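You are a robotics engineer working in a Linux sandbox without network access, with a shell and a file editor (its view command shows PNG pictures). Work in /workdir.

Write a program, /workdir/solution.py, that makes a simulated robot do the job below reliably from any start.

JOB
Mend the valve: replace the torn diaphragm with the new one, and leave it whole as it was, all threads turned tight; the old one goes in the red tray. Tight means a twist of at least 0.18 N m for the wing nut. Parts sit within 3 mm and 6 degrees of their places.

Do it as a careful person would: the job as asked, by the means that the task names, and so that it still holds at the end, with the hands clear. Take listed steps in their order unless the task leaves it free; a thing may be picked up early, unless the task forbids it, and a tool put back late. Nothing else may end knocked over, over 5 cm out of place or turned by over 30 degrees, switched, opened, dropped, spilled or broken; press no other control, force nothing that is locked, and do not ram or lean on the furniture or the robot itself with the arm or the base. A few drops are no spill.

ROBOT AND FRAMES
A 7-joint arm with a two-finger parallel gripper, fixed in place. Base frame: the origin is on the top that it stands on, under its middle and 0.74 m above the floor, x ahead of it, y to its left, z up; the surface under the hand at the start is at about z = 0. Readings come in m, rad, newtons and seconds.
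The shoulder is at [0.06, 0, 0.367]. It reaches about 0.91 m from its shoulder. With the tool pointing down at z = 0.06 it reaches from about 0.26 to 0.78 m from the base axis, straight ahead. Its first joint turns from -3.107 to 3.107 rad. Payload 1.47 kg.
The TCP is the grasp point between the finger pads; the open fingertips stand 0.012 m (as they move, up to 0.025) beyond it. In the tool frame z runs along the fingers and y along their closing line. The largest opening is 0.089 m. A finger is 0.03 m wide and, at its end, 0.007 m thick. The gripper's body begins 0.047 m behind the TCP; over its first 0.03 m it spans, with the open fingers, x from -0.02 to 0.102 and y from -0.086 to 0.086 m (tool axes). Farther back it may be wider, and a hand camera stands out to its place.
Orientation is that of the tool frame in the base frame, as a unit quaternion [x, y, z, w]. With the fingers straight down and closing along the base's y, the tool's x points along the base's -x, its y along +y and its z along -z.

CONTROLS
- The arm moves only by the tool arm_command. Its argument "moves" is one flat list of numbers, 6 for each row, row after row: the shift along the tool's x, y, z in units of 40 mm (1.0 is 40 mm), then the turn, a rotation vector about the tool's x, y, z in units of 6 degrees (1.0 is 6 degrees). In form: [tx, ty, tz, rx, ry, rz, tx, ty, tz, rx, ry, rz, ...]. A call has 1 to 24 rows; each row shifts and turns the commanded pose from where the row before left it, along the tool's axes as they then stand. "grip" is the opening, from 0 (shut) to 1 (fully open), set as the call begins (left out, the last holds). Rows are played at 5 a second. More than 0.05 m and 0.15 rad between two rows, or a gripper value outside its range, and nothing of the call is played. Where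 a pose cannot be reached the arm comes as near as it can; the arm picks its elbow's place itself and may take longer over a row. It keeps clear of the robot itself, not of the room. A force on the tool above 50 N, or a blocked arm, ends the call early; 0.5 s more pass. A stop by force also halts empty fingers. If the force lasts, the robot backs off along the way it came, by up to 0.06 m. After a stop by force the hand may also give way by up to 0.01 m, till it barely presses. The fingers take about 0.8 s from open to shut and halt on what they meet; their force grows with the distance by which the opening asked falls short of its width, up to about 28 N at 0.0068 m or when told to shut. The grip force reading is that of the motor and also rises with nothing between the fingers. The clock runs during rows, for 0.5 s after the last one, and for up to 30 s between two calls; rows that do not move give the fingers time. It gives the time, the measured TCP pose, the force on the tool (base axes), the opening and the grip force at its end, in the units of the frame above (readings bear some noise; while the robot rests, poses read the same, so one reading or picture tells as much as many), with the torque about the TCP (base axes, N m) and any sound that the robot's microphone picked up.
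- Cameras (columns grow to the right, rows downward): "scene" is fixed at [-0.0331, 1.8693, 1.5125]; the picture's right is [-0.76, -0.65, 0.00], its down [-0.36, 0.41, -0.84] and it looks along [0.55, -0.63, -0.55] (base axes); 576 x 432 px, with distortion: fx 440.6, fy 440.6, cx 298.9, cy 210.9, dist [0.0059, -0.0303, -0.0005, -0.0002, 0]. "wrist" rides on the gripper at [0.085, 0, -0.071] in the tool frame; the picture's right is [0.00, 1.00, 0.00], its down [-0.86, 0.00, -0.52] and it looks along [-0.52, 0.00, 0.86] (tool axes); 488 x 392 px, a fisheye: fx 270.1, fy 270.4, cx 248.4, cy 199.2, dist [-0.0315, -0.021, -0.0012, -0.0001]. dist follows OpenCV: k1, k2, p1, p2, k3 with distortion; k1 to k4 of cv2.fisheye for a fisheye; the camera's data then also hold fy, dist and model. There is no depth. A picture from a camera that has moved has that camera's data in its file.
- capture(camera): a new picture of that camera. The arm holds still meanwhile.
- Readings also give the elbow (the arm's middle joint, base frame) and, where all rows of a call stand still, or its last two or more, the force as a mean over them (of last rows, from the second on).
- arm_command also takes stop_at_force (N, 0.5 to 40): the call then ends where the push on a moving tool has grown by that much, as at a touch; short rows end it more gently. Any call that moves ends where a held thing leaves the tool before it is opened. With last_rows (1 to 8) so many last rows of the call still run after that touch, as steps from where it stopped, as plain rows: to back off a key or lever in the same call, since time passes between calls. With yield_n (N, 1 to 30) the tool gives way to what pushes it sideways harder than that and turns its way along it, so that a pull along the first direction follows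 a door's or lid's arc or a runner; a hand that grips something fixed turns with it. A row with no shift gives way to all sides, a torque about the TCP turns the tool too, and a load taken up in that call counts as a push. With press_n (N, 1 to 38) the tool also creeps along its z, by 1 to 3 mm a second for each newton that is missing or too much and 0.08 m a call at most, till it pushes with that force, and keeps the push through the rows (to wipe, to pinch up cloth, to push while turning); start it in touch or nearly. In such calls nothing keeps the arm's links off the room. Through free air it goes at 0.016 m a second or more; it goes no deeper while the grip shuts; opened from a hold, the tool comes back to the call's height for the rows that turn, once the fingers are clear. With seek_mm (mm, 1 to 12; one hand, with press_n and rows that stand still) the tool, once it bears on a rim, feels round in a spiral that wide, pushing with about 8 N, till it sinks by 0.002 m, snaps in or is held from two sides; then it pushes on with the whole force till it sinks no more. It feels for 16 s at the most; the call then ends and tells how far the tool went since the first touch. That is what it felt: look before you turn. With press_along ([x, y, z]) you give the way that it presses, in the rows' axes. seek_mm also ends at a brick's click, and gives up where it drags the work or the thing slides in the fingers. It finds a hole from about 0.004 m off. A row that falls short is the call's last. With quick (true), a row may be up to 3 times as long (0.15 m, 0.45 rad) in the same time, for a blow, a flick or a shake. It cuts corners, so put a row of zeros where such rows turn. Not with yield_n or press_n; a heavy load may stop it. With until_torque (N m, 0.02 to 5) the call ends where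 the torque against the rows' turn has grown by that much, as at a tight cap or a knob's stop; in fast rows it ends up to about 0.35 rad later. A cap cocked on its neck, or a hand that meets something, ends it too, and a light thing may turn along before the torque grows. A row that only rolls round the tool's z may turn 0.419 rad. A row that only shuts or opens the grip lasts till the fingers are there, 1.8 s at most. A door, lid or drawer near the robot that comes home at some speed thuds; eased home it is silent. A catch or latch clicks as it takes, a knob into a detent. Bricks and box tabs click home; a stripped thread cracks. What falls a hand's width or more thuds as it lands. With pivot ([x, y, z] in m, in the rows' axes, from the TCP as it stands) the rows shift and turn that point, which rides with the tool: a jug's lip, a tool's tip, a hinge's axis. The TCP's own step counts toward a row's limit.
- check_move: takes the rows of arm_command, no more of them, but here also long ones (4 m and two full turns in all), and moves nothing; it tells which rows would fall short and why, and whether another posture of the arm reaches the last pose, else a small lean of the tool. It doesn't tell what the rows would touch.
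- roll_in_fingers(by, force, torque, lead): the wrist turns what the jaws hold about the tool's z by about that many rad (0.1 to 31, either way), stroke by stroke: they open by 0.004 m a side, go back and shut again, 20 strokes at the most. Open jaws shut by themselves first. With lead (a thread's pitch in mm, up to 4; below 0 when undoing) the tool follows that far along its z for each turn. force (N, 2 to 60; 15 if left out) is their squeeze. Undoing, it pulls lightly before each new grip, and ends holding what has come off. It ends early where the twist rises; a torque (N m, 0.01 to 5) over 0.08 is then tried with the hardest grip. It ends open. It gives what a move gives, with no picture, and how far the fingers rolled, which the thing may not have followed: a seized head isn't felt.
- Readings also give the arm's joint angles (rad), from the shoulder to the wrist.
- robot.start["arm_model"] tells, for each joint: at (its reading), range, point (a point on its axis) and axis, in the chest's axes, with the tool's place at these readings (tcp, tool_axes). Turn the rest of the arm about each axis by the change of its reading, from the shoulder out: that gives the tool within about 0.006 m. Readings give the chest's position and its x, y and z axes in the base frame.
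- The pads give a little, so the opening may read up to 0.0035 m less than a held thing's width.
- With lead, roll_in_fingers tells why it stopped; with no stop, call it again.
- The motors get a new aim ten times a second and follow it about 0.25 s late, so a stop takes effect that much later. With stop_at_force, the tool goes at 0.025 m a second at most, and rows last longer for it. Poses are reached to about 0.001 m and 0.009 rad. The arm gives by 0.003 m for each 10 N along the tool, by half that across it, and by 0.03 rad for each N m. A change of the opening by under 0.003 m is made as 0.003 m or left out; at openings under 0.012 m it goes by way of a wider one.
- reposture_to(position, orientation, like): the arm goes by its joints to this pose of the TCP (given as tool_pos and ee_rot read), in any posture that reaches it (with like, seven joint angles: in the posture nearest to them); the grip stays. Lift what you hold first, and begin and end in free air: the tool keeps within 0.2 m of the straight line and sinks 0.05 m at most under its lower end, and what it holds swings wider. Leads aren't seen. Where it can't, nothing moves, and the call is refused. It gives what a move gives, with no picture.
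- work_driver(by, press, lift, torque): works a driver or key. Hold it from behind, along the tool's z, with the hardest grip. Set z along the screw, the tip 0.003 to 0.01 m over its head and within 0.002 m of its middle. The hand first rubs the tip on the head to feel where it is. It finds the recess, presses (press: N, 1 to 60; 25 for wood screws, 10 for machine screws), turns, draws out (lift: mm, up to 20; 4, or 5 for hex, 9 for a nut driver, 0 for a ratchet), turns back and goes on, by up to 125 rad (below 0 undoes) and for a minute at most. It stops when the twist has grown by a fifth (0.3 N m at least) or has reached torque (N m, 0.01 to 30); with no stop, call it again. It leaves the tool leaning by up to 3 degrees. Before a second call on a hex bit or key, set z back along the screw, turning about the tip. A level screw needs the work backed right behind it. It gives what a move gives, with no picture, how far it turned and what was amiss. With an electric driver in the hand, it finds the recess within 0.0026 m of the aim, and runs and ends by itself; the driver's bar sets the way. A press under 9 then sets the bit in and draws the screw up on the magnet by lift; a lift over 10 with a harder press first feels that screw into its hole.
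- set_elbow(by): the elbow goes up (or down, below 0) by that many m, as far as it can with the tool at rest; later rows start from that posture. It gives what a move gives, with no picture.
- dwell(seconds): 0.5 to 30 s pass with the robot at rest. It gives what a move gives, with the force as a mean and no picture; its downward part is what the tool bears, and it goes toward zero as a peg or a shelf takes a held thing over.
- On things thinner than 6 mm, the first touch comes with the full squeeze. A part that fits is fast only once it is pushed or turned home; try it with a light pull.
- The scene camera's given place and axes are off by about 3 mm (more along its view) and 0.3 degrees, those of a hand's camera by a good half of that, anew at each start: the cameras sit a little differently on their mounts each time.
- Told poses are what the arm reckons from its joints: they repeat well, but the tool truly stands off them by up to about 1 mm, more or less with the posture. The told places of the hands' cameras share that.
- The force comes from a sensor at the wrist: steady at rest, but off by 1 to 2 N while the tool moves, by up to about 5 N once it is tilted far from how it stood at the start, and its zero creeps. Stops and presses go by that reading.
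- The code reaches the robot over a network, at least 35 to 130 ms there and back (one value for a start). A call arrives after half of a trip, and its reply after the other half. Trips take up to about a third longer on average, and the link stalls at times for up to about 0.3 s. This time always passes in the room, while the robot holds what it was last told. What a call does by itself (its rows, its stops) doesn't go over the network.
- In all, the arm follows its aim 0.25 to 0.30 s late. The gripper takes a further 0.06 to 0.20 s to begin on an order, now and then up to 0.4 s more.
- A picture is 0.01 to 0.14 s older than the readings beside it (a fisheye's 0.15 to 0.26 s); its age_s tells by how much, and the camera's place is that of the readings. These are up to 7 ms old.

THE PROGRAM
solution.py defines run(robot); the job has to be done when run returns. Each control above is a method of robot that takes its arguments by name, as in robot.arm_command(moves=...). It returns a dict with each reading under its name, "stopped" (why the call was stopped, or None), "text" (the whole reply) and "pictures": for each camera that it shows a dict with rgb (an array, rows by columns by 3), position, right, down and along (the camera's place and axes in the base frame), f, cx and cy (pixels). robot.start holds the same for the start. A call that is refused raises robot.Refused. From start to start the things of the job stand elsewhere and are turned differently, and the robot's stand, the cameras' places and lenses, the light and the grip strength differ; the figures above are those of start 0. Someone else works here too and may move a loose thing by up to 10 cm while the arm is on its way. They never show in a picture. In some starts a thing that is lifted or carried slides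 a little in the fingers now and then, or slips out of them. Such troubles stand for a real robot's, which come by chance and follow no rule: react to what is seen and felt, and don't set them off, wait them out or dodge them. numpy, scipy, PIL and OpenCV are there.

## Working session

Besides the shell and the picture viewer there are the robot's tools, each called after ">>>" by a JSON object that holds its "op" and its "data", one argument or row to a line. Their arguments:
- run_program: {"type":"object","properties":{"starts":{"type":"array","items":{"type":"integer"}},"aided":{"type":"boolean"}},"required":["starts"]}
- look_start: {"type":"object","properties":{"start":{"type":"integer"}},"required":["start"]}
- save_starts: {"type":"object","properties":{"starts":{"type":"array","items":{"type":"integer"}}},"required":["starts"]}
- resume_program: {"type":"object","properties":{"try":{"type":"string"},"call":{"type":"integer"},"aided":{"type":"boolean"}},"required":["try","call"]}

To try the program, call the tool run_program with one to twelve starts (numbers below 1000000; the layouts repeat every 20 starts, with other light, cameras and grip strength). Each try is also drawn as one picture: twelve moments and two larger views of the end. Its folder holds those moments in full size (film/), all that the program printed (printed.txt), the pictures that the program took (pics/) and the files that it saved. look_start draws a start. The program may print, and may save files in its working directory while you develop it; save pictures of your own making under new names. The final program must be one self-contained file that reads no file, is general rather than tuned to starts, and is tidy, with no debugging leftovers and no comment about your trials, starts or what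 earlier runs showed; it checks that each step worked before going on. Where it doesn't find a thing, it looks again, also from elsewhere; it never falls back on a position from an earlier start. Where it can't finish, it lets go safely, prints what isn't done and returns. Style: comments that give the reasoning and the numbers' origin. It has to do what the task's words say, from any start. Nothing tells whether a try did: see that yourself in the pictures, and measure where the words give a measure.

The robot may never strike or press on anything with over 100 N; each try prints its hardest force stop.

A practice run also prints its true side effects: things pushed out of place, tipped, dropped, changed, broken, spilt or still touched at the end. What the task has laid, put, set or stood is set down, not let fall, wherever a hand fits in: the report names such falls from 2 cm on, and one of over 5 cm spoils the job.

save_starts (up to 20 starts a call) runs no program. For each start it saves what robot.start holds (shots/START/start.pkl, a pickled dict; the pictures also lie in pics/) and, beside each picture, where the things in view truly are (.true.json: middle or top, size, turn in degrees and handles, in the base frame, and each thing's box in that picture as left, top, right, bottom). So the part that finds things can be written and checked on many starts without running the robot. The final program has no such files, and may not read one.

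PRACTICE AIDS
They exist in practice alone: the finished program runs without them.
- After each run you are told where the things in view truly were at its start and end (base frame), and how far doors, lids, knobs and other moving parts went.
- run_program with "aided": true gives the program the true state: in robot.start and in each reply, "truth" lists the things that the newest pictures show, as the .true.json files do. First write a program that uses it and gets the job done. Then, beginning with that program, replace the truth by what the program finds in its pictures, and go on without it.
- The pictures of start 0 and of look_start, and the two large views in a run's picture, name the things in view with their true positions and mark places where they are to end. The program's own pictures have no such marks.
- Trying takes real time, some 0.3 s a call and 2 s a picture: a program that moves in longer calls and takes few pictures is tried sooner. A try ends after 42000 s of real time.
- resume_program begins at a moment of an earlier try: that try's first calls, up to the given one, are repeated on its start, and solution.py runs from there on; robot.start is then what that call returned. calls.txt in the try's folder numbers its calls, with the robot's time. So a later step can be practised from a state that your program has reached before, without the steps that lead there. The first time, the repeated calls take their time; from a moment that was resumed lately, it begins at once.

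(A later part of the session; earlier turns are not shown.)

```bash
cd /workdir; cat src/e_scene.py src/f_grips.py
```

```text
# --------------------------------------------------------------------------
# What is where
# --------------------------------------------------------------------------

# Shares of confirmed edges. A model that is truly there has 0.55 to 0.9; on bare wood it has about 0.15.
# A wide search needs more, as the best of many wrong places reaches 0.5.
VALVE_SEEN, PART_SEEN, PART_FOUND = 0.42, 0.42, 0.53

# The bench within the arm's reach, in cells of 4 mm.
CELL = 4 * MM
BENCH = np.stack(np.meshgrid(np.arange(0.04, 0.86, CELL), np.arange(-0.52, 0.48, CELL), [0.0], indexing='ij'), -1)[:, :, 0]
CELLS = BENCH.reshape(-1, 3)

# Whatever isn't bare wood is taken to be as high as the trays' rims, except for
# the leaflet, which stands at the bench's right edge, beyond the red tray.
RIM, LEAFLET_TOP = 26 * MM, 0.28
# Edges are rounded, so faces lie up to this far outside the solids that are fitted to the edges.
ROUNDING = 1.4 * MM


def on_map(grid, points):
    """A bench map's values under these points."""
    index = np.clip(np.rint((points[..., :2] - BENCH[0, 0, :2]) / CELL).astype(int), 0, np.subtract(grid.shape, 1))
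    return grid[index[..., 0], index[..., 1]]


def clearance(mask):
    """Distance of each cell from the nearest one outside the mask, with specks of noise closed."""
    mask = cv2.morphologyEx(mask.astype(np.uint8), cv2.MORPH_CLOSE, np.ones((2, 2), np.uint8))
    return cv2.distanceTransform(np.pad(mask, 1), cv2.DIST_L2, 5)[1:-1, 1:-1] * CELL


def spread_out(cost, apart, count=8):
    """The cheapest cells, that far apart."""
    cells = []
    while len(cells) < count and cost.min() < np.inf:
        cells.append(CELLS[np.argmin(cost)])
        cost = np.where(level_distance(CELLS, cells[-1]) < apart, np.inf, cost)
    return cells


def bench_map(views, paint, z=0.0):
    """The cells that show that paint at that height in any of the views."""
    return np.any([view.plan(paint, CELLS + z * UP) for view in views], axis=0).reshape(BENCH.shape[:2])


def blobs(view, paint, z):
    """Middles of the patches of one paint, largest first, taken to lie at that height."""
    _, _, stats, middles = cv2.connectedComponentsWithStats(view.painted(paint).astype(np.uint8))
    order = [k for k in 1 + np.argsort(-stats[1:, cv2.CC_STAT_AREA]) if stats[k, cv2.CC_STAT_AREA] >= 12]
    points = view.on_level(middles[order], z)
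    return points[view.shows(points) & (reach_of(points) < 0.8)] if order else points


def paint_share(views, part, position, axes, others):
    """How much of a part has its paint, in the view that shows most of it."""
    inner = position + part.core @ axes.T
    shares = [0.0]
    for view in views:
        seen = view.shows(inner, 0.0)
        for solid in others:
            seen &= solid.entry(view.eye, inner - view.eye) > 1
        if seen.sum() > 10:
            shares.append(view.sample(view.project(inner[seen]), view.painted(part.paint)).mean())
    return max(shares)


class Scene:
    """The valve, its parts and the free bench, as last seen."""

    def __init__(self):
        self.parts = {part.name: part for part in make_parts()}
        self.parts['new diaphragm'].where = 'lost'
        self.position, self.axes = None, np.eye(3)
        self.bare = self.red = np.zeros(BENCH.shape[:2], bool)

    def having(self, *places):
        return [part for part in self.parts.values() if part.where in places]

    def solids(self, *places, without=None):
        return [solid for part in self.having(*places) if part is not without for solid in part.shape]

    def all_but(self, part):
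        """Every known solid except that part's."""
        body = placed(VALVE_BODY, self.axes, self.position) if self.position is not None else []
        return body + self.solids('valve', 'loose', 'hand', without=part)

    def heights(self, part):
        """A bench map of the top of every known solid except that part's, seen from far above."""
        eye, tops = at_height(CELLS.mean(0), 1000.0), np.zeros(len(CELLS))
        for solid in self.all_but(part):
            near = np.linalg.norm((CELLS - solid.middle)[:, :2], axis=1) < 0.1
            tops[near] = np.maximum(tops[near], (1 - solid.entry(eye, CELLS[near] - eye, ROUNDING)) * eye[2])
        return tops.reshape(BENCH.shape[:2])

    def skyline(self, part):
        """A bench map of what the hand and that part must keep above, 8 mm wider than the things are."""
        tops = np.maximum(self.heights(part), np.where(self.bare, 0.0, RIM))
        tops[BENCH[..., 1] < (self.red_tray[1] if self.red.any() else -0.2) - 0.15] = LEAFLET_TOP
        return cv2.dilate(tops, np.ones((5, 5), np.uint8))

    def obstacles(self, part):
        """Points on the edges and tops of every known solid except that part's."""
        tops = CELLS + (self.heights(part).reshape(-1, 1) - ROUNDING) * UP
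        return np.vstack([skin(self.all_but(part)), tops[tops[:, 2] > 0]])

    def unknown(self, points):
        """Which points are low enough to meet a tray."""
        return (points[:, 2] < RIM) & ~on_map(self.bare, points) & (level_distance(points, self.position) > 90 * MM)

    @property
    def red_tray(self):
        return CELLS[np.argmax(clearance(self.red))]

    # ---- the valve

    def set_valve(self, position, axes):
        self.position, self.axes = position, axes
        for part in self.having('valve'):
            part.position, part.axes = self.seat_of(part)

    def seat_of(self, part):
        return self.position + self.axes @ part.seat + part.rise * UP, self.axes @ about_z(part.seat_yaw)

    def turn_on_seat(self, nut, yaw):
        nut.seat_yaw = yaw - yaw_of(self.axes)
        nut.position, nut.axes = self.seat_of(nut)

    @property
    def valve_model(self):
        """The body with the large parts that are on it, in the valve's frame."""
        large = [part for part in self.having('valve') if part.radius > 20 * MM or part.name == 'cap']
        return VALVE_BODY + [s for part in large for s in placed(part.solids[:1], about_z(part.seat_yaw), part.seat)]

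    def search_valve(self, view, middles):
        """Look for the valve in the tile round each of these places, at any turn."""
        model, others = self.valve_model, self.solids('hand')
        guesses = [(at_height(middle, 0), about_z(yaw * DEG)) for middle in middles for yaw in range(0, 360, 6)]
        poses = [fit_edges([view], model, *pose, others, reaches=(6, 4, 3, 2))
                 for pose in likely_poses([view], model, guesses, [], 12)]
        merits = [agreement([view], placed(model, axes, position), others) for position, axes in poses]
        if max(merits, default=0) < VALVE_SEEN:
            return False
        self.set_valve(*poses[np.argmax(merits)])
        return True

    def track_valve(self, view):
        """Follow the valve's body from its last place; False if it isn't there."""
        others = self.solids('valve', 'loose', 'hand')
        position, axes = fit_edges([view], VALVE_BODY, self.position, self.axes, others, reaches=(6, 3, 2, 2))
        if agreement([view], placed(VALVE_BODY, axes, position), others) < VALVE_SEEN:
            return False
        self.set_valve(position, axes)
        return True

    def calibrate(self, views, mount):
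        """Fit the camera's seat together with the valve, which all the views must agree on."""
        nuts = [s for part in self.having('valve') if part.is_nut for s in part.shape]
        self.set_valve(*fit_edges(views, self.valve_model, self.position, self.axes, nuts,
                                  reaches=(8, 6, 4, 3, 2, 2), mount=mount))
        model = placed(self.valve_model, self.axes, self.position)
        return min(agreement([view], model, nuts) for view in views) > VALVE_SEEN

    def read_turn(self, views, part):
        """The axes of a standing nut or coil, from its wings or terminals. These are
        too thin for a fit that starts beside them, so every turn is tried."""
        others = self.all_but(part)
        position, _ = fit_edges(views, part.solids[:2], part.position, part.axes, others, SHIFTS, (3, 2, 2))
        others += placed(part.solids[:2], part.axes, position)
        yaws = np.arange(0, part.period, 1.5 * DEG)
        merit = np.array([(confirmed(views, placed(part.solids[2:], about_z(yaw), position), others) - 0.3).sum()
                          for yaw in yaws])
        return about_z(yaws[np.argmax(2 * merit + np.roll(merit, 1) + np.roll(merit, -1))])

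    def in_seat(self, part, position, axes):
        """Whether that pose is the part's seat, as far as pictures can tell: one view errs by up to 1.7 mm."""
        seat, seat_axes = self.seat_of(part)
        askew = wrap(yaw_of(axes) - yaw_of(seat_axes), part.period) if part.period else 0.0
        return np.linalg.norm(position - seat) < 2.5 * MM and axes[2, 2] > np.cos(5 * DEG) and abs(askew) < 3 * DEG

    def shows_seated(self, view, part):
        seat, axes = self.seat_of(part)
        evidence, position, _ = self.rate([view], part, seat, axes, SHIFTS)
        return evidence > 0 and self.in_seat(part, position, axes)

    # ---- loose parts

    def possible(self, part, position, axes, others):
        """Whether a part can be in that pose. Over its seat it rightly encloses other solids."""
        if sum(np.linalg.norm(position - place) < 8 * MM for place in part.missed_at) > 1:
            return False
        core = position + part.core @ axes.T
        sunk = np.any([core[:, 2] < 0] + [solid.contains(core) for solid in others], axis=0)
        return sunk.mean() < 0.08 or level_distance(position, self.seat_of(part)[0]) < 3 * MM

    def rate(self, views, part, position, axes, freedom=None):
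        """Fit a part that lies about there. Returns the evidence for it (0 if it isn't there) and its pose.
        Evidence is summed, so that of two poses the one that explains more edges wins."""
        others = self.all_but(part)
        if freedom is None:
            freedom = SHIFTS if abs(axes[2, 2]) > 0.99 and part.period != np.pi else SHIFTS_AND_YAW
        position, axes = fit_edges(views, part.solids, position, axes, others, freedom, (3, 2, 2, 2))
        marks = confirmed(views, placed(part.solids, axes, position), others)
        if not self.possible(part, position, axes, others):
            return 0.0, position, axes
        if part.paint and paint_share(views, part, position, axes, others) < 0.2:
            return 0.0, position, axes
        return max(0.0, marks.sum() - PART_SEEN * max(len(marks), 30)), position, axes

    def track_part(self, view, part):
        """Follow a loose part from its last pose, by up to half a tile; False if it isn't there."""
        last = part.position, part.axes
        poses = [last] + likely_poses([view], part.solids, [last], self.all_but(part), 1)
        evidence, *pose = max((self.rate([view], part, *pose) for pose in poses), key=lambda rated: rated[0])
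        if evidence:
            part.position, part.axes = pose
        return evidence > 0

    def levels_at(self, heights, point):
        """The levels on which a part may lie in the tile round a point."""
        tile = np.abs(BENCH - at_height(point, 0)).max(2) < TILE / 2
        levels, counts = np.unique(np.round(heights[tile] / MM), return_counts=True)
        in_tray = (tile & ~self.bare & (heights == 0)).sum() > 40
        return {0.0, TRAY_FLOOR * in_tray, *(levels[counts >= 12] * MM)}

    def search_part(self, views, part, middles, rests=None):
        """Look for a part, lying in any way, in the tile round each of these places."""
        heights, attitudes = self.heights(part), part.attitudes(rests or part.rests)
        guesses = [part.resting(at_height(middle, level), axes)
                   for middle in middles for level in self.levels_at(heights, middle) for axes in attitudes]
        others = self.all_but(part)
        poses = [pose for pose in likely_poses(views, part.solids, guesses, others, 400)
                 if self.possible(part, *pose, others)][:120]
        seat, seat_axes = self.seat_of(part)
        if rests is None and any(level_distance(middle, seat) < 2 * TILE for middle in middles):
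            turns = part.attitudes(part.rests[:1], 20 * DEG if part.is_nut else np.pi)
            poses += [(seat + rise * UP, seat_axes @ turn) for turn in turns
                      for rise in np.arange(0, part.entry + 3 * MM, 3 * MM)]
        evidence, position, axes = max((self.rate(views, part, *pose, ANY_TWIST[[0, 1, 2, 5]]) for pose in poses),
                                       key=lambda rated: rated[0], default=(0.0, None, None))
        if not evidence:
            return False
        # It may also lean on something; that has to show clearly, as more freedom always fits a little better.
        leaning = self.rate(views, part, position, axes, ANY_TWIST)
        if leaning[0] > 1.3 * evidence and leaning[2][:, 2] @ axes[:, 2] < np.cos(5 * DEG):
            _, position, axes = leaning
        else:
            # The heights of the bench and of the trays' floors are known better than they can be seen.
            foot = part.resting(np.zeros(3), axes)[0][2]
            level = 0.0 if on_map(self.bare, position) else TRAY_FLOOR
            if abs(position[2] - foot - level) < (2 * MM if level else 5 * MM):
                position = at_height(position, level + foot)
            _, position, axes = self.rate(views, part, position, axes)
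        if agreement(views, placed(part.solids, axes, position), others) < PART_FOUND:
            return False
        last_yaw = yaw_of(part.axes)
        part.lay(position, axes)
        if part.upright and part.name == 'coil':
            part.axes = self.read_turn(views, part)
        elif part.period == np.pi and abs(wrap(yaw_of(part.axes) - last_yaw)) > np.pi / 2:
            part.axes = part.axes @ about_z(np.pi)
        return True

    # ---- places to put things

    def free_spots(self, part):
        """Places on bare wood for a part, best first: near the valve, with room all round for the fingers."""
        from_valve = level_distance(CELLS, self.position)
        room = np.minimum(clearance(self.bare).ravel(), from_valve - 100 * MM)
        for other in self.parts.values():
            place = other.middle if other.where == 'loose' else other.spot
            if other is not part and place is not None:
                margin = 70 * MM if other.name == 'new diaphragm' and not other.put else other.radius
                room = np.minimum(room, level_distance(CELLS, place) - margin)
        # Between 0.3 and 0.58 m from the shoulder the tool points down at any roll.
        off_course = abs(reach_of(CELLS) - 0.44)
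        cost = from_valve + 14 * np.maximum(min(part.radius + 48 * MM, 88 * MM) - room, 0) + 0.3 * off_course
        if part.spot is not None:
            cost -= 0.1 * (level_distance(CELLS, part.spot) < CELL / 2)
        return spread_out(np.where((room > part.radius + 12 * MM) & (off_course < 0.14), cost, np.inf), 40 * MM)

    def tray_spots(self, view):
        """Places in the red tray, best first: well inside its rim, and towards the valve."""
        red = bench_map([view], 'red', 12 * MM)
        room = clearance(red).ravel()
        if room.max() < 36 * MM:
            return []
        self.red = red
        inside = room > min(42 * MM, room.max() - 3 * MM)
        return [spot + TRAY_FLOOR * UP
                for spot in spread_out(np.where(inside, level_distance(CELLS, self.position), np.inf), 12 * MM)]

    def in_red_tray(self, part):
        outline = cv2.convexHull(CELLS[(clearance(self.red) > 8 * MM).ravel() & (
            level_distance(CELLS, self.red_tray) < 0.1), :2].astype(np.float32))
        return cv2.pointPolygonTest(outline, part.middle[:2].tolist(), False) > 0 and part.middle[2] < 20 * MM


# --------------------------------------------------------------------------
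# Planning how to take a part and how to put it down
# --------------------------------------------------------------------------

TIP = 25 * MM
# With the fingertips on the bench, the rest of the hand clears it at leans from -38 to 68 degrees.
LEANS = np.array([-35, -28, -20, -10, 0, 10, 20, 30, 40, 50, 58, 65]) * DEG
HEADINGS = np.arange(0, 360, 15) * DEG


class Hold:
    """A part's pose in the tool frame, and the opening with which the fingers come and go.
    The usual hold is the one with which the part is fitted: upright, centred, at its set height."""

    def __init__(self, pinch, offset, turn, opening, usual=False):
        self.pinch, self.offset, self.turn, self.opening, self.usual = pinch, offset, turn, opening, usual

    def tool_pose(self, position, axes):
        tool_axes = axes @ self.turn.T
        return position - tool_axes @ self.offset, tool_axes

    def part_pose(self, tool, tool_axes):
        return tool + tool_axes @ self.offset, tool_axes @ self.turn


def usual_hold(part, yaw, spare=22 * MM):
    """The wings of a nut are wider than its hub, and the open fingers must clear them."""
    pinch = part.pinches[0]
    return Hold(pinch, (part.tips + TIP) * UP, pointing_down(yaw).T @ part.axes,
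                pinch.width + spare + 2 * MM * part.is_nut, usual=True)


def room_ahead(points, width, opening, shifts=np.zeros(1)):
    """How far the hand can go along its z before it meets one of the points (tool frame), for each shift
    along its x. The fingers count from their opening down to the width, with 1.5 mm to spare."""
    room, across = np.full(len(shifts), np.inf), abs(points[:, 1])
    for (*_, inner, _, _, shut_front), (x0, x1, _, outer, _, front) in zip(hand_boxes(width), hand_boxes(opening)):
        beside = points[(across > inner + 0.8 * MM) & (across < outer + 1.5 * MM)]
        x, z = beside[:, 0] - shifts[:, None], beside[:, 2] - max(front, shut_front)
        room = np.minimum(room, np.where((x > x0 - 1.5 * MM) & (x < x1 + 1.5 * MM), z, np.inf).min(1, initial=np.inf))
    return room - 0.7 * MM


def hand_depth(pinch, opening, up):
    """How far the hand reaches below the TCP, open or shut, with that direction of the tool frame upwards."""
    return -min((hand_points(gap, 1.0) @ up).min() for gap in (pinch.gap, opening))


def righting_lean(part, turn):
    """The lean at which a part that is held with this turn stands upright."""
    middle = LEANS.mean()
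    return middle + wrap(np.arctan2(turn[0, 2], -turn[2, 2]) - middle, np.pi if part.reversible else 2 * np.pi)


def toppling_cost(part, tilt):
    """A part that is let go with a tilt falls on its foot, up to the tilt that brings its middle over the foot's rim."""
    tipping = np.arctan2(np.abs(part.skin[part.skin[:, 2] < MM, 1]).max(), part.height / 2)
    return 6 * abs(tilt) + 4 * (abs(tilt) > 0.8 * tipping)


def arm_cost(scene, position, axes, opening):
    """How awkward a tool pose is. With the wrist within 0.255 m of the shoulder the arm gets in its own way."""
    roll = abs(roll_of(position, axes))
    if roll > 165 * DEG or reach_of(position - 0.25 * axes[:, 2]) < 0.255:
        return np.inf
    points = position + hand_points(opening) @ axes.T
    if points[:, 2].min() < 0.0:
        return np.inf
    return 0.4 * roll + 1.5 * np.arccos(min(1.0, -axes[2, 2])) + min(4.0, 0.05 * scene.unknown(points).sum())


def closing_lines(part, pinch):
    """Tool axes at no lean whose closing line suits the pinch and is within 30 degrees of level."""
    along = part.axes[:, 2]
    if pinch.across is not None:
        lines = [part.axes @ pinch.across]
    elif abs(along[2]) > np.cos(15 * DEG):
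        lines = [unit(np.cross(about_z(yaw)[:, 0], along)) for yaw in HEADINGS[:12]]
    else:
        level = unit(np.cross(UP, along))
        lines = [Rotation.from_rotvec(along * spin * DEG).apply(level) for spin in (0, -20, 20)]
    return [np.column_stack([x, y, np.cross(x, y)])
            for line in lines if abs(line[2]) < 0.5 for y in (line, -line) for x in [unit(np.cross(UP, y))]]


def place_pads(part, pinch, axes, obstacles, opening):
    """With these tool axes, the hold in which the pads bear best and the part can best be stood up; and its cost."""
    turn = axes.T @ part.axes
    line, own = pinch.line @ turn.T, part.skin @ turn.T
    side = line[:, 1].mean()
    shifts = np.arange(line[:, 0].min() - 12 * MM, line[:, 0].max() + 12.1 * MM, 1.5 * MM)
    x, z = np.meshgrid(shifts, np.arange(line[:, 2].min(), line[:, 2].max() + 15 * MM, 0.5 * MM) - TIP, indexing='ij')
    points = np.vstack([own, (obstacles - part.position) @ axes]) - [0, side, 0]

    def standoff(up):
        """How far the hand stays above the part's lowest point, for that upward direction in the tool frame."""
        return x * up[0] + side * up[1] + z * up[2] - hand_depth(pinch, opening, up) - (own @ up).min()

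    # Each millimetre of the line counts in full once it is 3.5 mm inside the pad's edges.
    depth = z[..., None] + TIP - line[:, 2]
    inside = np.minimum(15 * MM - abs(line[:, 0] - x[..., None]), np.minimum(depth, TIP - depth))
    bearing_length = np.clip((inside - 0.5 * MM) / (3 * MM), 0, 1).sum(-1)
    lean = righting_lean(part, turn)
    release = np.clip(lean, LEANS[0], LEANS[-1])
    # Where the fingers reach the bench before the part does, it falls the rest of the way.
    fall = np.maximum(MM - standoff(pointing_down(0, release)[2]), 0)
    cost = (0.5 * np.maximum(9 - bearing_length, 0) + 0.6 * fall / MM + 0.03 * abs(x - line[:, 0].mean()) / MM
            + toppling_cost(part, lean - release))
    free = (z <= room_ahead(points, pinch.width, opening, shifts)[:, None]) & (standoff(axes[2]) > 0.7 * MM)
    cost = np.where(free & (bearing_length > 2.4), cost, np.inf)
    best = np.unravel_index(np.argmin(cost), cost.shape)
    return cost[best], Hold(pinch, -np.array([x[best], side, z[best]]), turn, opening)


def ways_to_take(scene, part):
    """Holds for a loose part that touch nothing else, best first: the usual ones, then all others."""
    obstacles = scene.obstacles(part)
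    obstacles = obstacles[np.linalg.norm(obstacles - part.position, axis=1) < 0.3]

    def ranked(options):
        costs = []
        for cost, hold in options:
            position, axes = hold.tool_pose(part.position, part.axes)
            failures = sum(np.linalg.norm(place - part.position) < 10 * MM and angle_between(tried, axes) < 25 * DEG
                           for place, tried in part.failed_grips)
            if cost < np.inf and not (hold.usual and failures > 1):
                costs.append((cost + 5 * failures + arm_cost(scene, position, axes, hold.opening), hold))
        return [hold for cost, hold in sorted(costs, key=lambda option: option[0]) if cost < np.inf]

    def usual_options():
        for axes in closing_lines(part, part.pinches[0]):
            for extra, spare in ((0, 22 * MM), (2, 10 * MM)):
                hold = usual_hold(part, yaw_of(axes), spare)
                position, axes = hold.tool_pose(part.position, part.axes)
                # The coil and the bracket go on the valve one way round, which the last joint must allow.
                roll = abs(roll_of(*hold.tool_pose(*scene.seat_of(part)))) if part.period and not part.is_nut else 0.0
                if room_ahead((obstacles - position) @ axes, hold.pinch.width, hold.opening)[0] >= 0:
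                    yield extra + roll + 9 * (roll > 160 * DEG), hold

    def other_options():
        for rank, pinch in enumerate(part.pinches):
            for axes in (leaned(level, lean) for level in closing_lines(part, pinch) for lean in LEANS):
                for extra, spare in ((0, 20 * MM), (2, 9 * MM)):
                    cost, hold = place_pads(part, pinch, axes, obstacles, pinch.width + spare)
                    yield cost + extra + rank + 4 * abs(axes[2, 1]), hold

    if part.upright:
        yield from ranked(usual_options())
    yield from ranked(other_options())


def ways_to_put(scene, part, spots):
    """Tool poses that set the held part on one of the spots, as upright as may be; best first."""
    hold, obstacles, options = part.hold, scene.obstacles(part), []
    wanted = righting_lean(part, hold.turn)
    release = np.clip(wanted, LEANS[0], LEANS[-1])
    leans = [release] + [lean for lean in LEANS if 4 * DEG < abs(lean - release) < 25 * DEG]
    for rank, spot in enumerate(spots):
        for axes in (pointing_down(bearing(spot) + heading, lean) for heading in HEADINGS for lean in leans):
            lean = np.arcsin(axes[2, 0])
            position = hold.tool_pose(*part.resting(spot, axes @ hold.turn))[0]
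            position[2] = max(position[2], spot[2] + 0.2 * MM + hand_depth(hold.pinch, hold.opening, axes[2]))
            cost = 0.5 * rank + 2 * toppling_cost(part, wanted - lean) + arm_cost(scene, position, axes, hold.opening)
            options.append((cost, spot, position, axes))
    for cost, spot, position, axes in sorted(options, key=lambda option: option[0]):
        # The opening is widened here, so that the part can be taken again from a slightly different place.
        if cost < np.inf and room_ahead((obstacles - position) @ axes, 0.0, hold.opening + 8 * MM)[0] > 3 * MM:
            yield spot, position, axes
```

```bash
cd /workdir; cat src/g_handling.py
```

```text
# --------------------------------------------------------------------------
# Looking and handling
# --------------------------------------------------------------------------

SURVEY_SPOTS = [(0.47, -0.08), (0.47, 0.10), (0.40, -0.20), (0.58, -0.08), (0.38, 0.05), (0.56, -0.24)]
SURVEY_HEIGHT = 0.34
# From this far back the camera sees a part well, and the fingertips are clear of the tallest one.
HOVER = 42 * MM
# Parts are carried this far above what is under them: enough for one that slides in the fingers, and no long fall.
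CLEARANCE = 14 * MM


class Missing(Trouble):
    """A thing that a thorough search did not find."""


def backed_off(pose, distance=HOVER):
    position, axes = pose
    return position - distance * axes[:, 2], axes


class Handler:
    """Finds, takes, carries and sets down parts."""

    def __init__(self, robot):
        self.arm, self.scene = Arm(robot), Scene()
        self.idle_force, self.idle_twist = self.arm.force, self.arm.twist

    @property
    def held(self):
        return next(iter(self.scene.having('hand')), None)

    # ---- moving

    def check_hold(self):
        """Follow the held part with the hand, and make sure that it is still held as it was."""
        arm, part = self.arm, self.held
        if not part:
            return
        part.position, part.axes = part.hold.part_pose(arm.position, arm.axes)
        if 'left the tool' in str(arm.now['stopped']):
            arm.rest(4)
        # The thinnest thing that the fingers can hold is a nut's wing, at 2.5 mm.
        if arm.gap < 1.2 * MM:
            part.where = 'lost'
            raise Trouble(f'the {part.name} has slipped out of the fingers')
        if part.hold.usual and not part.hold.pinch.matches(arm.gap):
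            raise Trouble(f'the {part.name} has shifted in the fingers')

    def go(self, position, axes=None, via=(), **options):
        """A move through free air."""
        for route in (via, ()):
            stopped = self.arm.move(position, axes, route, **options)
            self.check_hold()
            if stopped:
                break
            if np.linalg.norm(self.arm.position - position) < 3 * MM:
                return
        raise Trouble(f'a move fell short ({stopped or "out of reach"})')

    def feel_towards(self, position, force=3.0, step=1.5 * MM):
        """Go on till something is touched; returns whether it was. The stop comes 0.25 s late,
        so at 1.5 mm a row the push grows by about 6 N more."""
        stopped = self.arm.move(position, step=step, free=False, stop_at_force=force)
        self.check_hold()
        return bool(stopped)

    def safe_levels(self, poses, opening=None):
        """For each tool pose, the lowest height at which the hand and what it holds clear everything."""
        part, skyline = self.held, self.scene.skyline(self.held)
        points = [hand_points(round(gap, 3)) for gap in (self.arm.gap, opening or self.arm.gap)]
        points = np.vstack(points + ([part.hold.offset + part.skin @ part.hold.turn.T] if part else []))
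        return np.array([(on_map(skyline, position + points @ axes.T) - points @ axes[2]).max() + CLEARANCE
                         for position, axes in poses])

    def route(self, position, axes, step, opening=None):
        """Poses on the way to there: up, round the robot as low as the things on the bench allow, and down."""
        start, start_axes = self.arm.aim, self.arm.aim_axes
        if level_distance(start, position) < 4 * MM and angle_between(axes, start_axes) < 6 * DEG:
            return []
        line = poses_between(start, start_axes, position, axes, 0.9 * step, 0.13)
        reaches = np.linspace(reach_of(start), reach_of(position), len(line))
        bearings = np.linspace(bearing(start), bearing(position), len(line))
        arc = [(np.array([SHOULDER_X + r * np.cos(b), r * np.sin(b), point[2]]), turn)
               for r, b, (point, turn) in zip(reaches, bearings, line)]
        # The arm lags and cuts corners, so each pose is also as high as its neighbours must be.
        levels = np.pad(self.safe_levels(arc, opening), 1, mode='edge')
        return [(at_height(point, max(point[2], *levels[k:k + 3])), turn) for k, (point, turn) in enumerate(arc)]

    def travel(self, position, axes, opening=None):
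        """Pictures are up to 0.26 s old, so the move ends with a row of rest."""
        step = 20 * MM if self.held else 35 * MM
        self.go(position, axes, self.route(position, axes, step, opening), step=step, opening=opening, after=1)

    def can_reach(self, pose, opening=None):
        """Whether the arm gets to that pose by way of the one that lies back along the fingers."""
        way = self.route(*backed_off(pose), 60 * MM, opening)
        return self.arm.reaches(*way[::len(way) // 6 + 1], backed_off(pose), pose)

    def straighten(self):
        """Leans can leave the elbow off to one side, which costs reach and roll; bring it back."""
        arm = self.arm
        if abs(arm.now['joint angles'][2]) > 0.6 and not self.held:
            ahead = about_z(bearing(arm.aim))
            position = ahead[:, 0] * np.clip(reach_of(arm.aim), 0.35, 0.5) + [SHOULDER_X, 0, SURVEY_HEIGHT]
            self.travel(position, pointing_down(bearing(arm.aim)))
            arm.reposture(position, arm.aim_axes)

    # ---- looking

    def look(self):
        view, part = self.arm.look(), self.held
        if part:
            part.position, part.axes = part.hold.part_pose(view.tool, view.tool_axes)
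        return view

    def look_down_on(self, point, height, roll=0.0):
        """A picture with that point near its middle. The camera looks back at 31 degrees."""
        ahead = min(0.6 * (height + 0.071) - 0.085, 0.04)
        position = at_height(point + about_z(bearing(point) + roll)[:, 0] * ahead, height)
        position += about_z(bearing(position))[:, 0] * (np.clip(reach_of(position), 0.28, 0.62) - reach_of(position))
        axes, opening = pointing_down(bearing(position) + roll), None if self.held else FULL_OPENING
        position[2] = max(height, self.safe_levels([(position, axes)], opening)[0])
        self.travel(position, axes, opening)
        return self.look()

    def survey(self):
        """Find the valve, calibrate the camera on it, find the red tray and the spare, and share out the bare bench."""
        arm, scene = self.arm, self.scene
        self.go(at_height(arm.aim, max(arm.aim[2], SURVEY_HEIGHT)), opening=FULL_OPENING)
        arm.reposture(at_height(SURVEY_SPOTS[0], SURVEY_HEIGHT), pointing_down(0))
        views, spare = [], scene.parts['new diaphragm']
        for spot in SURVEY_SPOTS:
            self.go(at_height(spot, SURVEY_HEIGHT), pointing_down(0), after=1)
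            view = self.look()
            views.append(view)
            if scene.position is None:
                scene.search_valve(view, blobs(view, 'yellow', 114 * MM)[:3])
            scene.red = bench_map(views, 'red', 12 * MM)
            if len(views) > 1 and scene.position is not None and clearance(scene.red).max() > 30 * MM:
                break
        if scene.position is None:
            raise Missing('the valve is not to be seen')
        self.calibrate()
        for view in views:
            view.remount(arm.mount)
        scene.bare = clearance(bench_map(views, 'wood')) > 0
        if not any(scene.search_part([view], spare, blobs(view, 'blue', 15 * MM)[:12], spare.rests[:1]) for view in views):
            spare.position = (scene.position + [SHOULDER_X, 0, 0]) / 2
            self.find_part(spare)
        for part in sorted(scene.having('valve'), key=lambda part: -part.radius):
            if part.name != 'torn diaphragm':
                part.spot = next(iter(scene.free_spots(part)), None)

    def calibrate(self):
        """Views from four sides show how the camera sits; two from farther back pin its roll."""
        arm, scene = self.arm, self.scene
        for _ in range(3):
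            views, middle = [], scene.position
            for roll, back, height in ((-90, 60, 200), (-135, 10, 160), (-45, 10, 160), (45, 10, 160),
                                       (135, 10, 160), (90, 60, 200)):
                yaw = bearing(middle) + roll * DEG
                self.go(at_height(middle - back * MM * about_z(yaw)[:, 0], height * MM), pointing_down(yaw), after=2)
                views.append(self.look())
            if scene.calibrate(views, arm.mount):
                for nut in scene.having('valve'):
                    if nut.is_nut:
                        scene.turn_on_seat(nut, yaw_of(scene.read_turn(views, nut)))
                return
            arm.mount[:] = 0
            self.find_valve()
        raise Missing('the views of the valve do not agree')

    def find_valve(self):
        """Look for the valve anew, as it may have been moved by up to 0.1 m."""
        middle = self.scene.position
        self.go(at_height(self.arm.aim, max(self.arm.aim[2], 0.22)))
        for roll in (0, 90, -90):
            if self.scene.search_valve(self.look_down_on(middle, 0.22, roll * DEG), tiles_round(middle, 0.1)):
                return
        raise Missing('the valve is not to be seen')

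    def hover_at_valve(self, pose_of, opening=None):
        """Go to a pose that depends on the valve's, and see the valve from there."""
        for _ in range(4):
            position, axes = pose_of()
            self.travel(position, axes, opening)
            view = self.look()
            if not self.scene.track_valve(view):
                self.find_valve()
            elif level_distance(pose_of()[0], position) < 4 * MM:
                return view
        raise Trouble('the valve does not stay in sight')

    def find_part(self, part):
        """Look for a part from three sides, first round its last place and then in widening rings:
        a round part that falls can roll a long way. Patches of its paint are looked at first."""
        scene, last, visited = self.scene, at_height(part.position, 0), []
        stations = [last + radius * about_z(angle)[:, 0] for radius, count in ((0, 1), (0.16, 6), (0.32, 12))
                    for angle in np.arange(count) * 2 * np.pi / count]
        self.straighten()
        while stations:
            station = stations.pop(0)
            if visited and (station[0] < 0.1 or reach_of(station) > 0.72 or not -0.42 < station[1] < 0.36
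                            or min(level_distance(station, place) for place in visited) < 70 * MM):
                continue
            visited.append(station)
            views = [self.look_down_on(station, 0.19, roll * DEG) for roll in (100, 0, -100)]
            patches = [at_height(patch, 0) for view in views
                       for patch in (blobs(view, part.paint, 12 * MM)[:3] if part.paint else [])]
            near = [patch for patch in patches if level_distance(patch, station) < 0.13]
            if scene.search_part(views, part, near) or scene.search_part(views, part, tiles_round(station, 0.11)):
                return
            if len(visited) < 6:
                stations = patches + stations
        raise Missing(f'the {part.name} is not to be seen')

    # ---- taking

    def approach(self, part, hold):
        """Feel the way in along the fingers till they are round the part."""
        arm = self.arm
        position, axes = hold.tool_pose(part.position, part.axes)
        self.go(position + axes[:, 2] * ((arm.aim - position) @ axes[:, 2]), axes)
        if not self.feel_towards(position, 4.0, 2.5 * MM):
            return arm.settle(position, axes, 0.5 * MM)
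        # A touch just short of the goal is the fingertips on what the part lies on.
        if np.linalg.norm(arm.position - position) > 2.5 * MM:
            raise Trouble(f'something is in the way to the {part.name}')
        self.go(arm.aim + 0.8 * MM * UP)

    def close_on(self, part, hold):
        """Shut the fingers; they centre the part between them."""
        arm = self.arm
        self.idle_force, self.idle_twist = arm.force, arm.twist
        arm.rest(5, 0.0)
        if not hold.pinch.matches(arm.gap):
            arm.rest(4, hold.opening)
            raise Trouble(f'the {part.name} is not between the fingers')
        hold.offset[::2] = ((part.position - arm.position) @ arm.axes)[::2]
        part.hold = hold

    def lift(self, part):
        """Draw a gripped part straight back. The valve is loose and weighs only 14.5 N,
        so a part that sticks in it would take it along."""
        arm, was = self.arm, part.where
        seat = self.scene.seat_of(part)[0]
        engaged = seat[2] + part.entry - part.position[2] if level_distance(part.position, seat) < 10 * MM else 0.0
        start = arm.aim, arm.aim_axes
        part.where, part.put, part.fastened = 'hand', None, False
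        arm.move(*backed_off(start, 6 * MM), step=MM, free=False, after=2)
        self.check_hold()
        stuck = arm.force[2] - self.idle_force[2] < -7
        if stuck or self.feel_towards(backed_off(start, max(engaged + 5 * MM, 12 * MM))[0], 7.0, 4 * MM):
            arm.move(*start, step=2 * MM, free=False, stop_at_force=20)
            self.check_hold()
            arm.rest(4, part.hold.opening)
            part.where = 'valve' if was == 'valve' else 'lost'
            raise Trouble(f'the {part.name} sticks')

    def pick_up(self, part):
        """Take a loose part. Someone may move it as the hand comes, so it is looked at up to the last moment."""
        arm, scene = self.arm, self.scene
        hold = next((hold for hold in islice(ways_to_take(scene, part), 60)
                     if self.can_reach(hold.tool_pose(part.position, part.axes), hold.opening)), None)
        if hold is None:
            part.where = 'lost'
            raise Trouble(f'the hand cannot get at the {part.name}')
        place, axes = part.position, hold.tool_pose(part.position, part.axes)[1]
        part.failed_grips.append((place, axes))
        self.travel(*backed_off(hold.tool_pose(part.position, part.axes)), hold.opening)
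        if not scene.track_part(self.look(), part) or np.linalg.norm(part.position - place) > 6 * MM:
            part.where = 'lost'
            part.missed_at.append(place)
            part.failed_grips.pop()
            raise Trouble(f'the {part.name} is not where it was')
        part.where, place = 'lost', part.position
        self.approach(part, hold)
        if not scene.track_part(self.look(), part) or np.linalg.norm(part.position - place) > 3 * MM:
            raise Trouble(f'the {part.name} has moved')
        self.close_on(part, hold)
        self.lift(part)
        part.failed_grips, part.missed_at = [], []

    # ---- putting down

    def let_go(self, part):
        """Ease off the push, open and draw back. The arm gives 0.3 mm a newton."""
        arm = self.arm
        arm.move(arm.aim + np.clip(arm.now['force'][2] - 1.0, 0, 8) * GIVE * UP, free=False)
        self.check_hold()
        part.where = 'lost'
        arm.rest(4, part.hold.opening)
        self.go(*backed_off((arm.position, arm.aim_axes)), step=15 * MM, after=1)

    def set_down(self, part, spots, place):
        """Stand the held part on one of the spots, and see it stand there."""
        scene = self.scene
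        way = next((way for way in islice(ways_to_put(scene, part, spots), 60) if self.can_reach(way[1:])), None)
        if way is None:
            raise Trouble(f'the hand has no room to set the {part.name} down')
        spot, position, axes = way
        self.travel(position + (CLEARANCE if part.hold.usual else 25 * MM) * UP, axes)
        if not self.feel_towards(position - 8 * MM * UP):
            raise Trouble(f'nothing is under the {part.name}')
        self.let_go(part)
        part.put = place
        if place == 'bench':
            part.spot = spot
        # One that was let go with a tilt has toppled, and has to be searched for.
        if abs(part.axes[2, 2]) > np.cos(8 * DEG):
            part.lay(part.position, part.axes)
            part.position, part.axes = at_height(part.position, spot[2]), about_z(yaw_of(part.axes))
            if not scene.track_part(self.look(), part):
                part.where = 'lost'

    def discard(self, part):
        scene = self.scene
        middle = scene.red_tray if scene.red.any() else scene.position
        for roll in (0, 50, -50):
            spots = scene.tray_spots(self.look_down_on(middle, 0.16 + abs(roll) * 2 * MM, roll * DEG))
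            if spots:
                return self.set_down(part, spots, 'tray')
        raise Trouble('the red tray is not to be seen')
```

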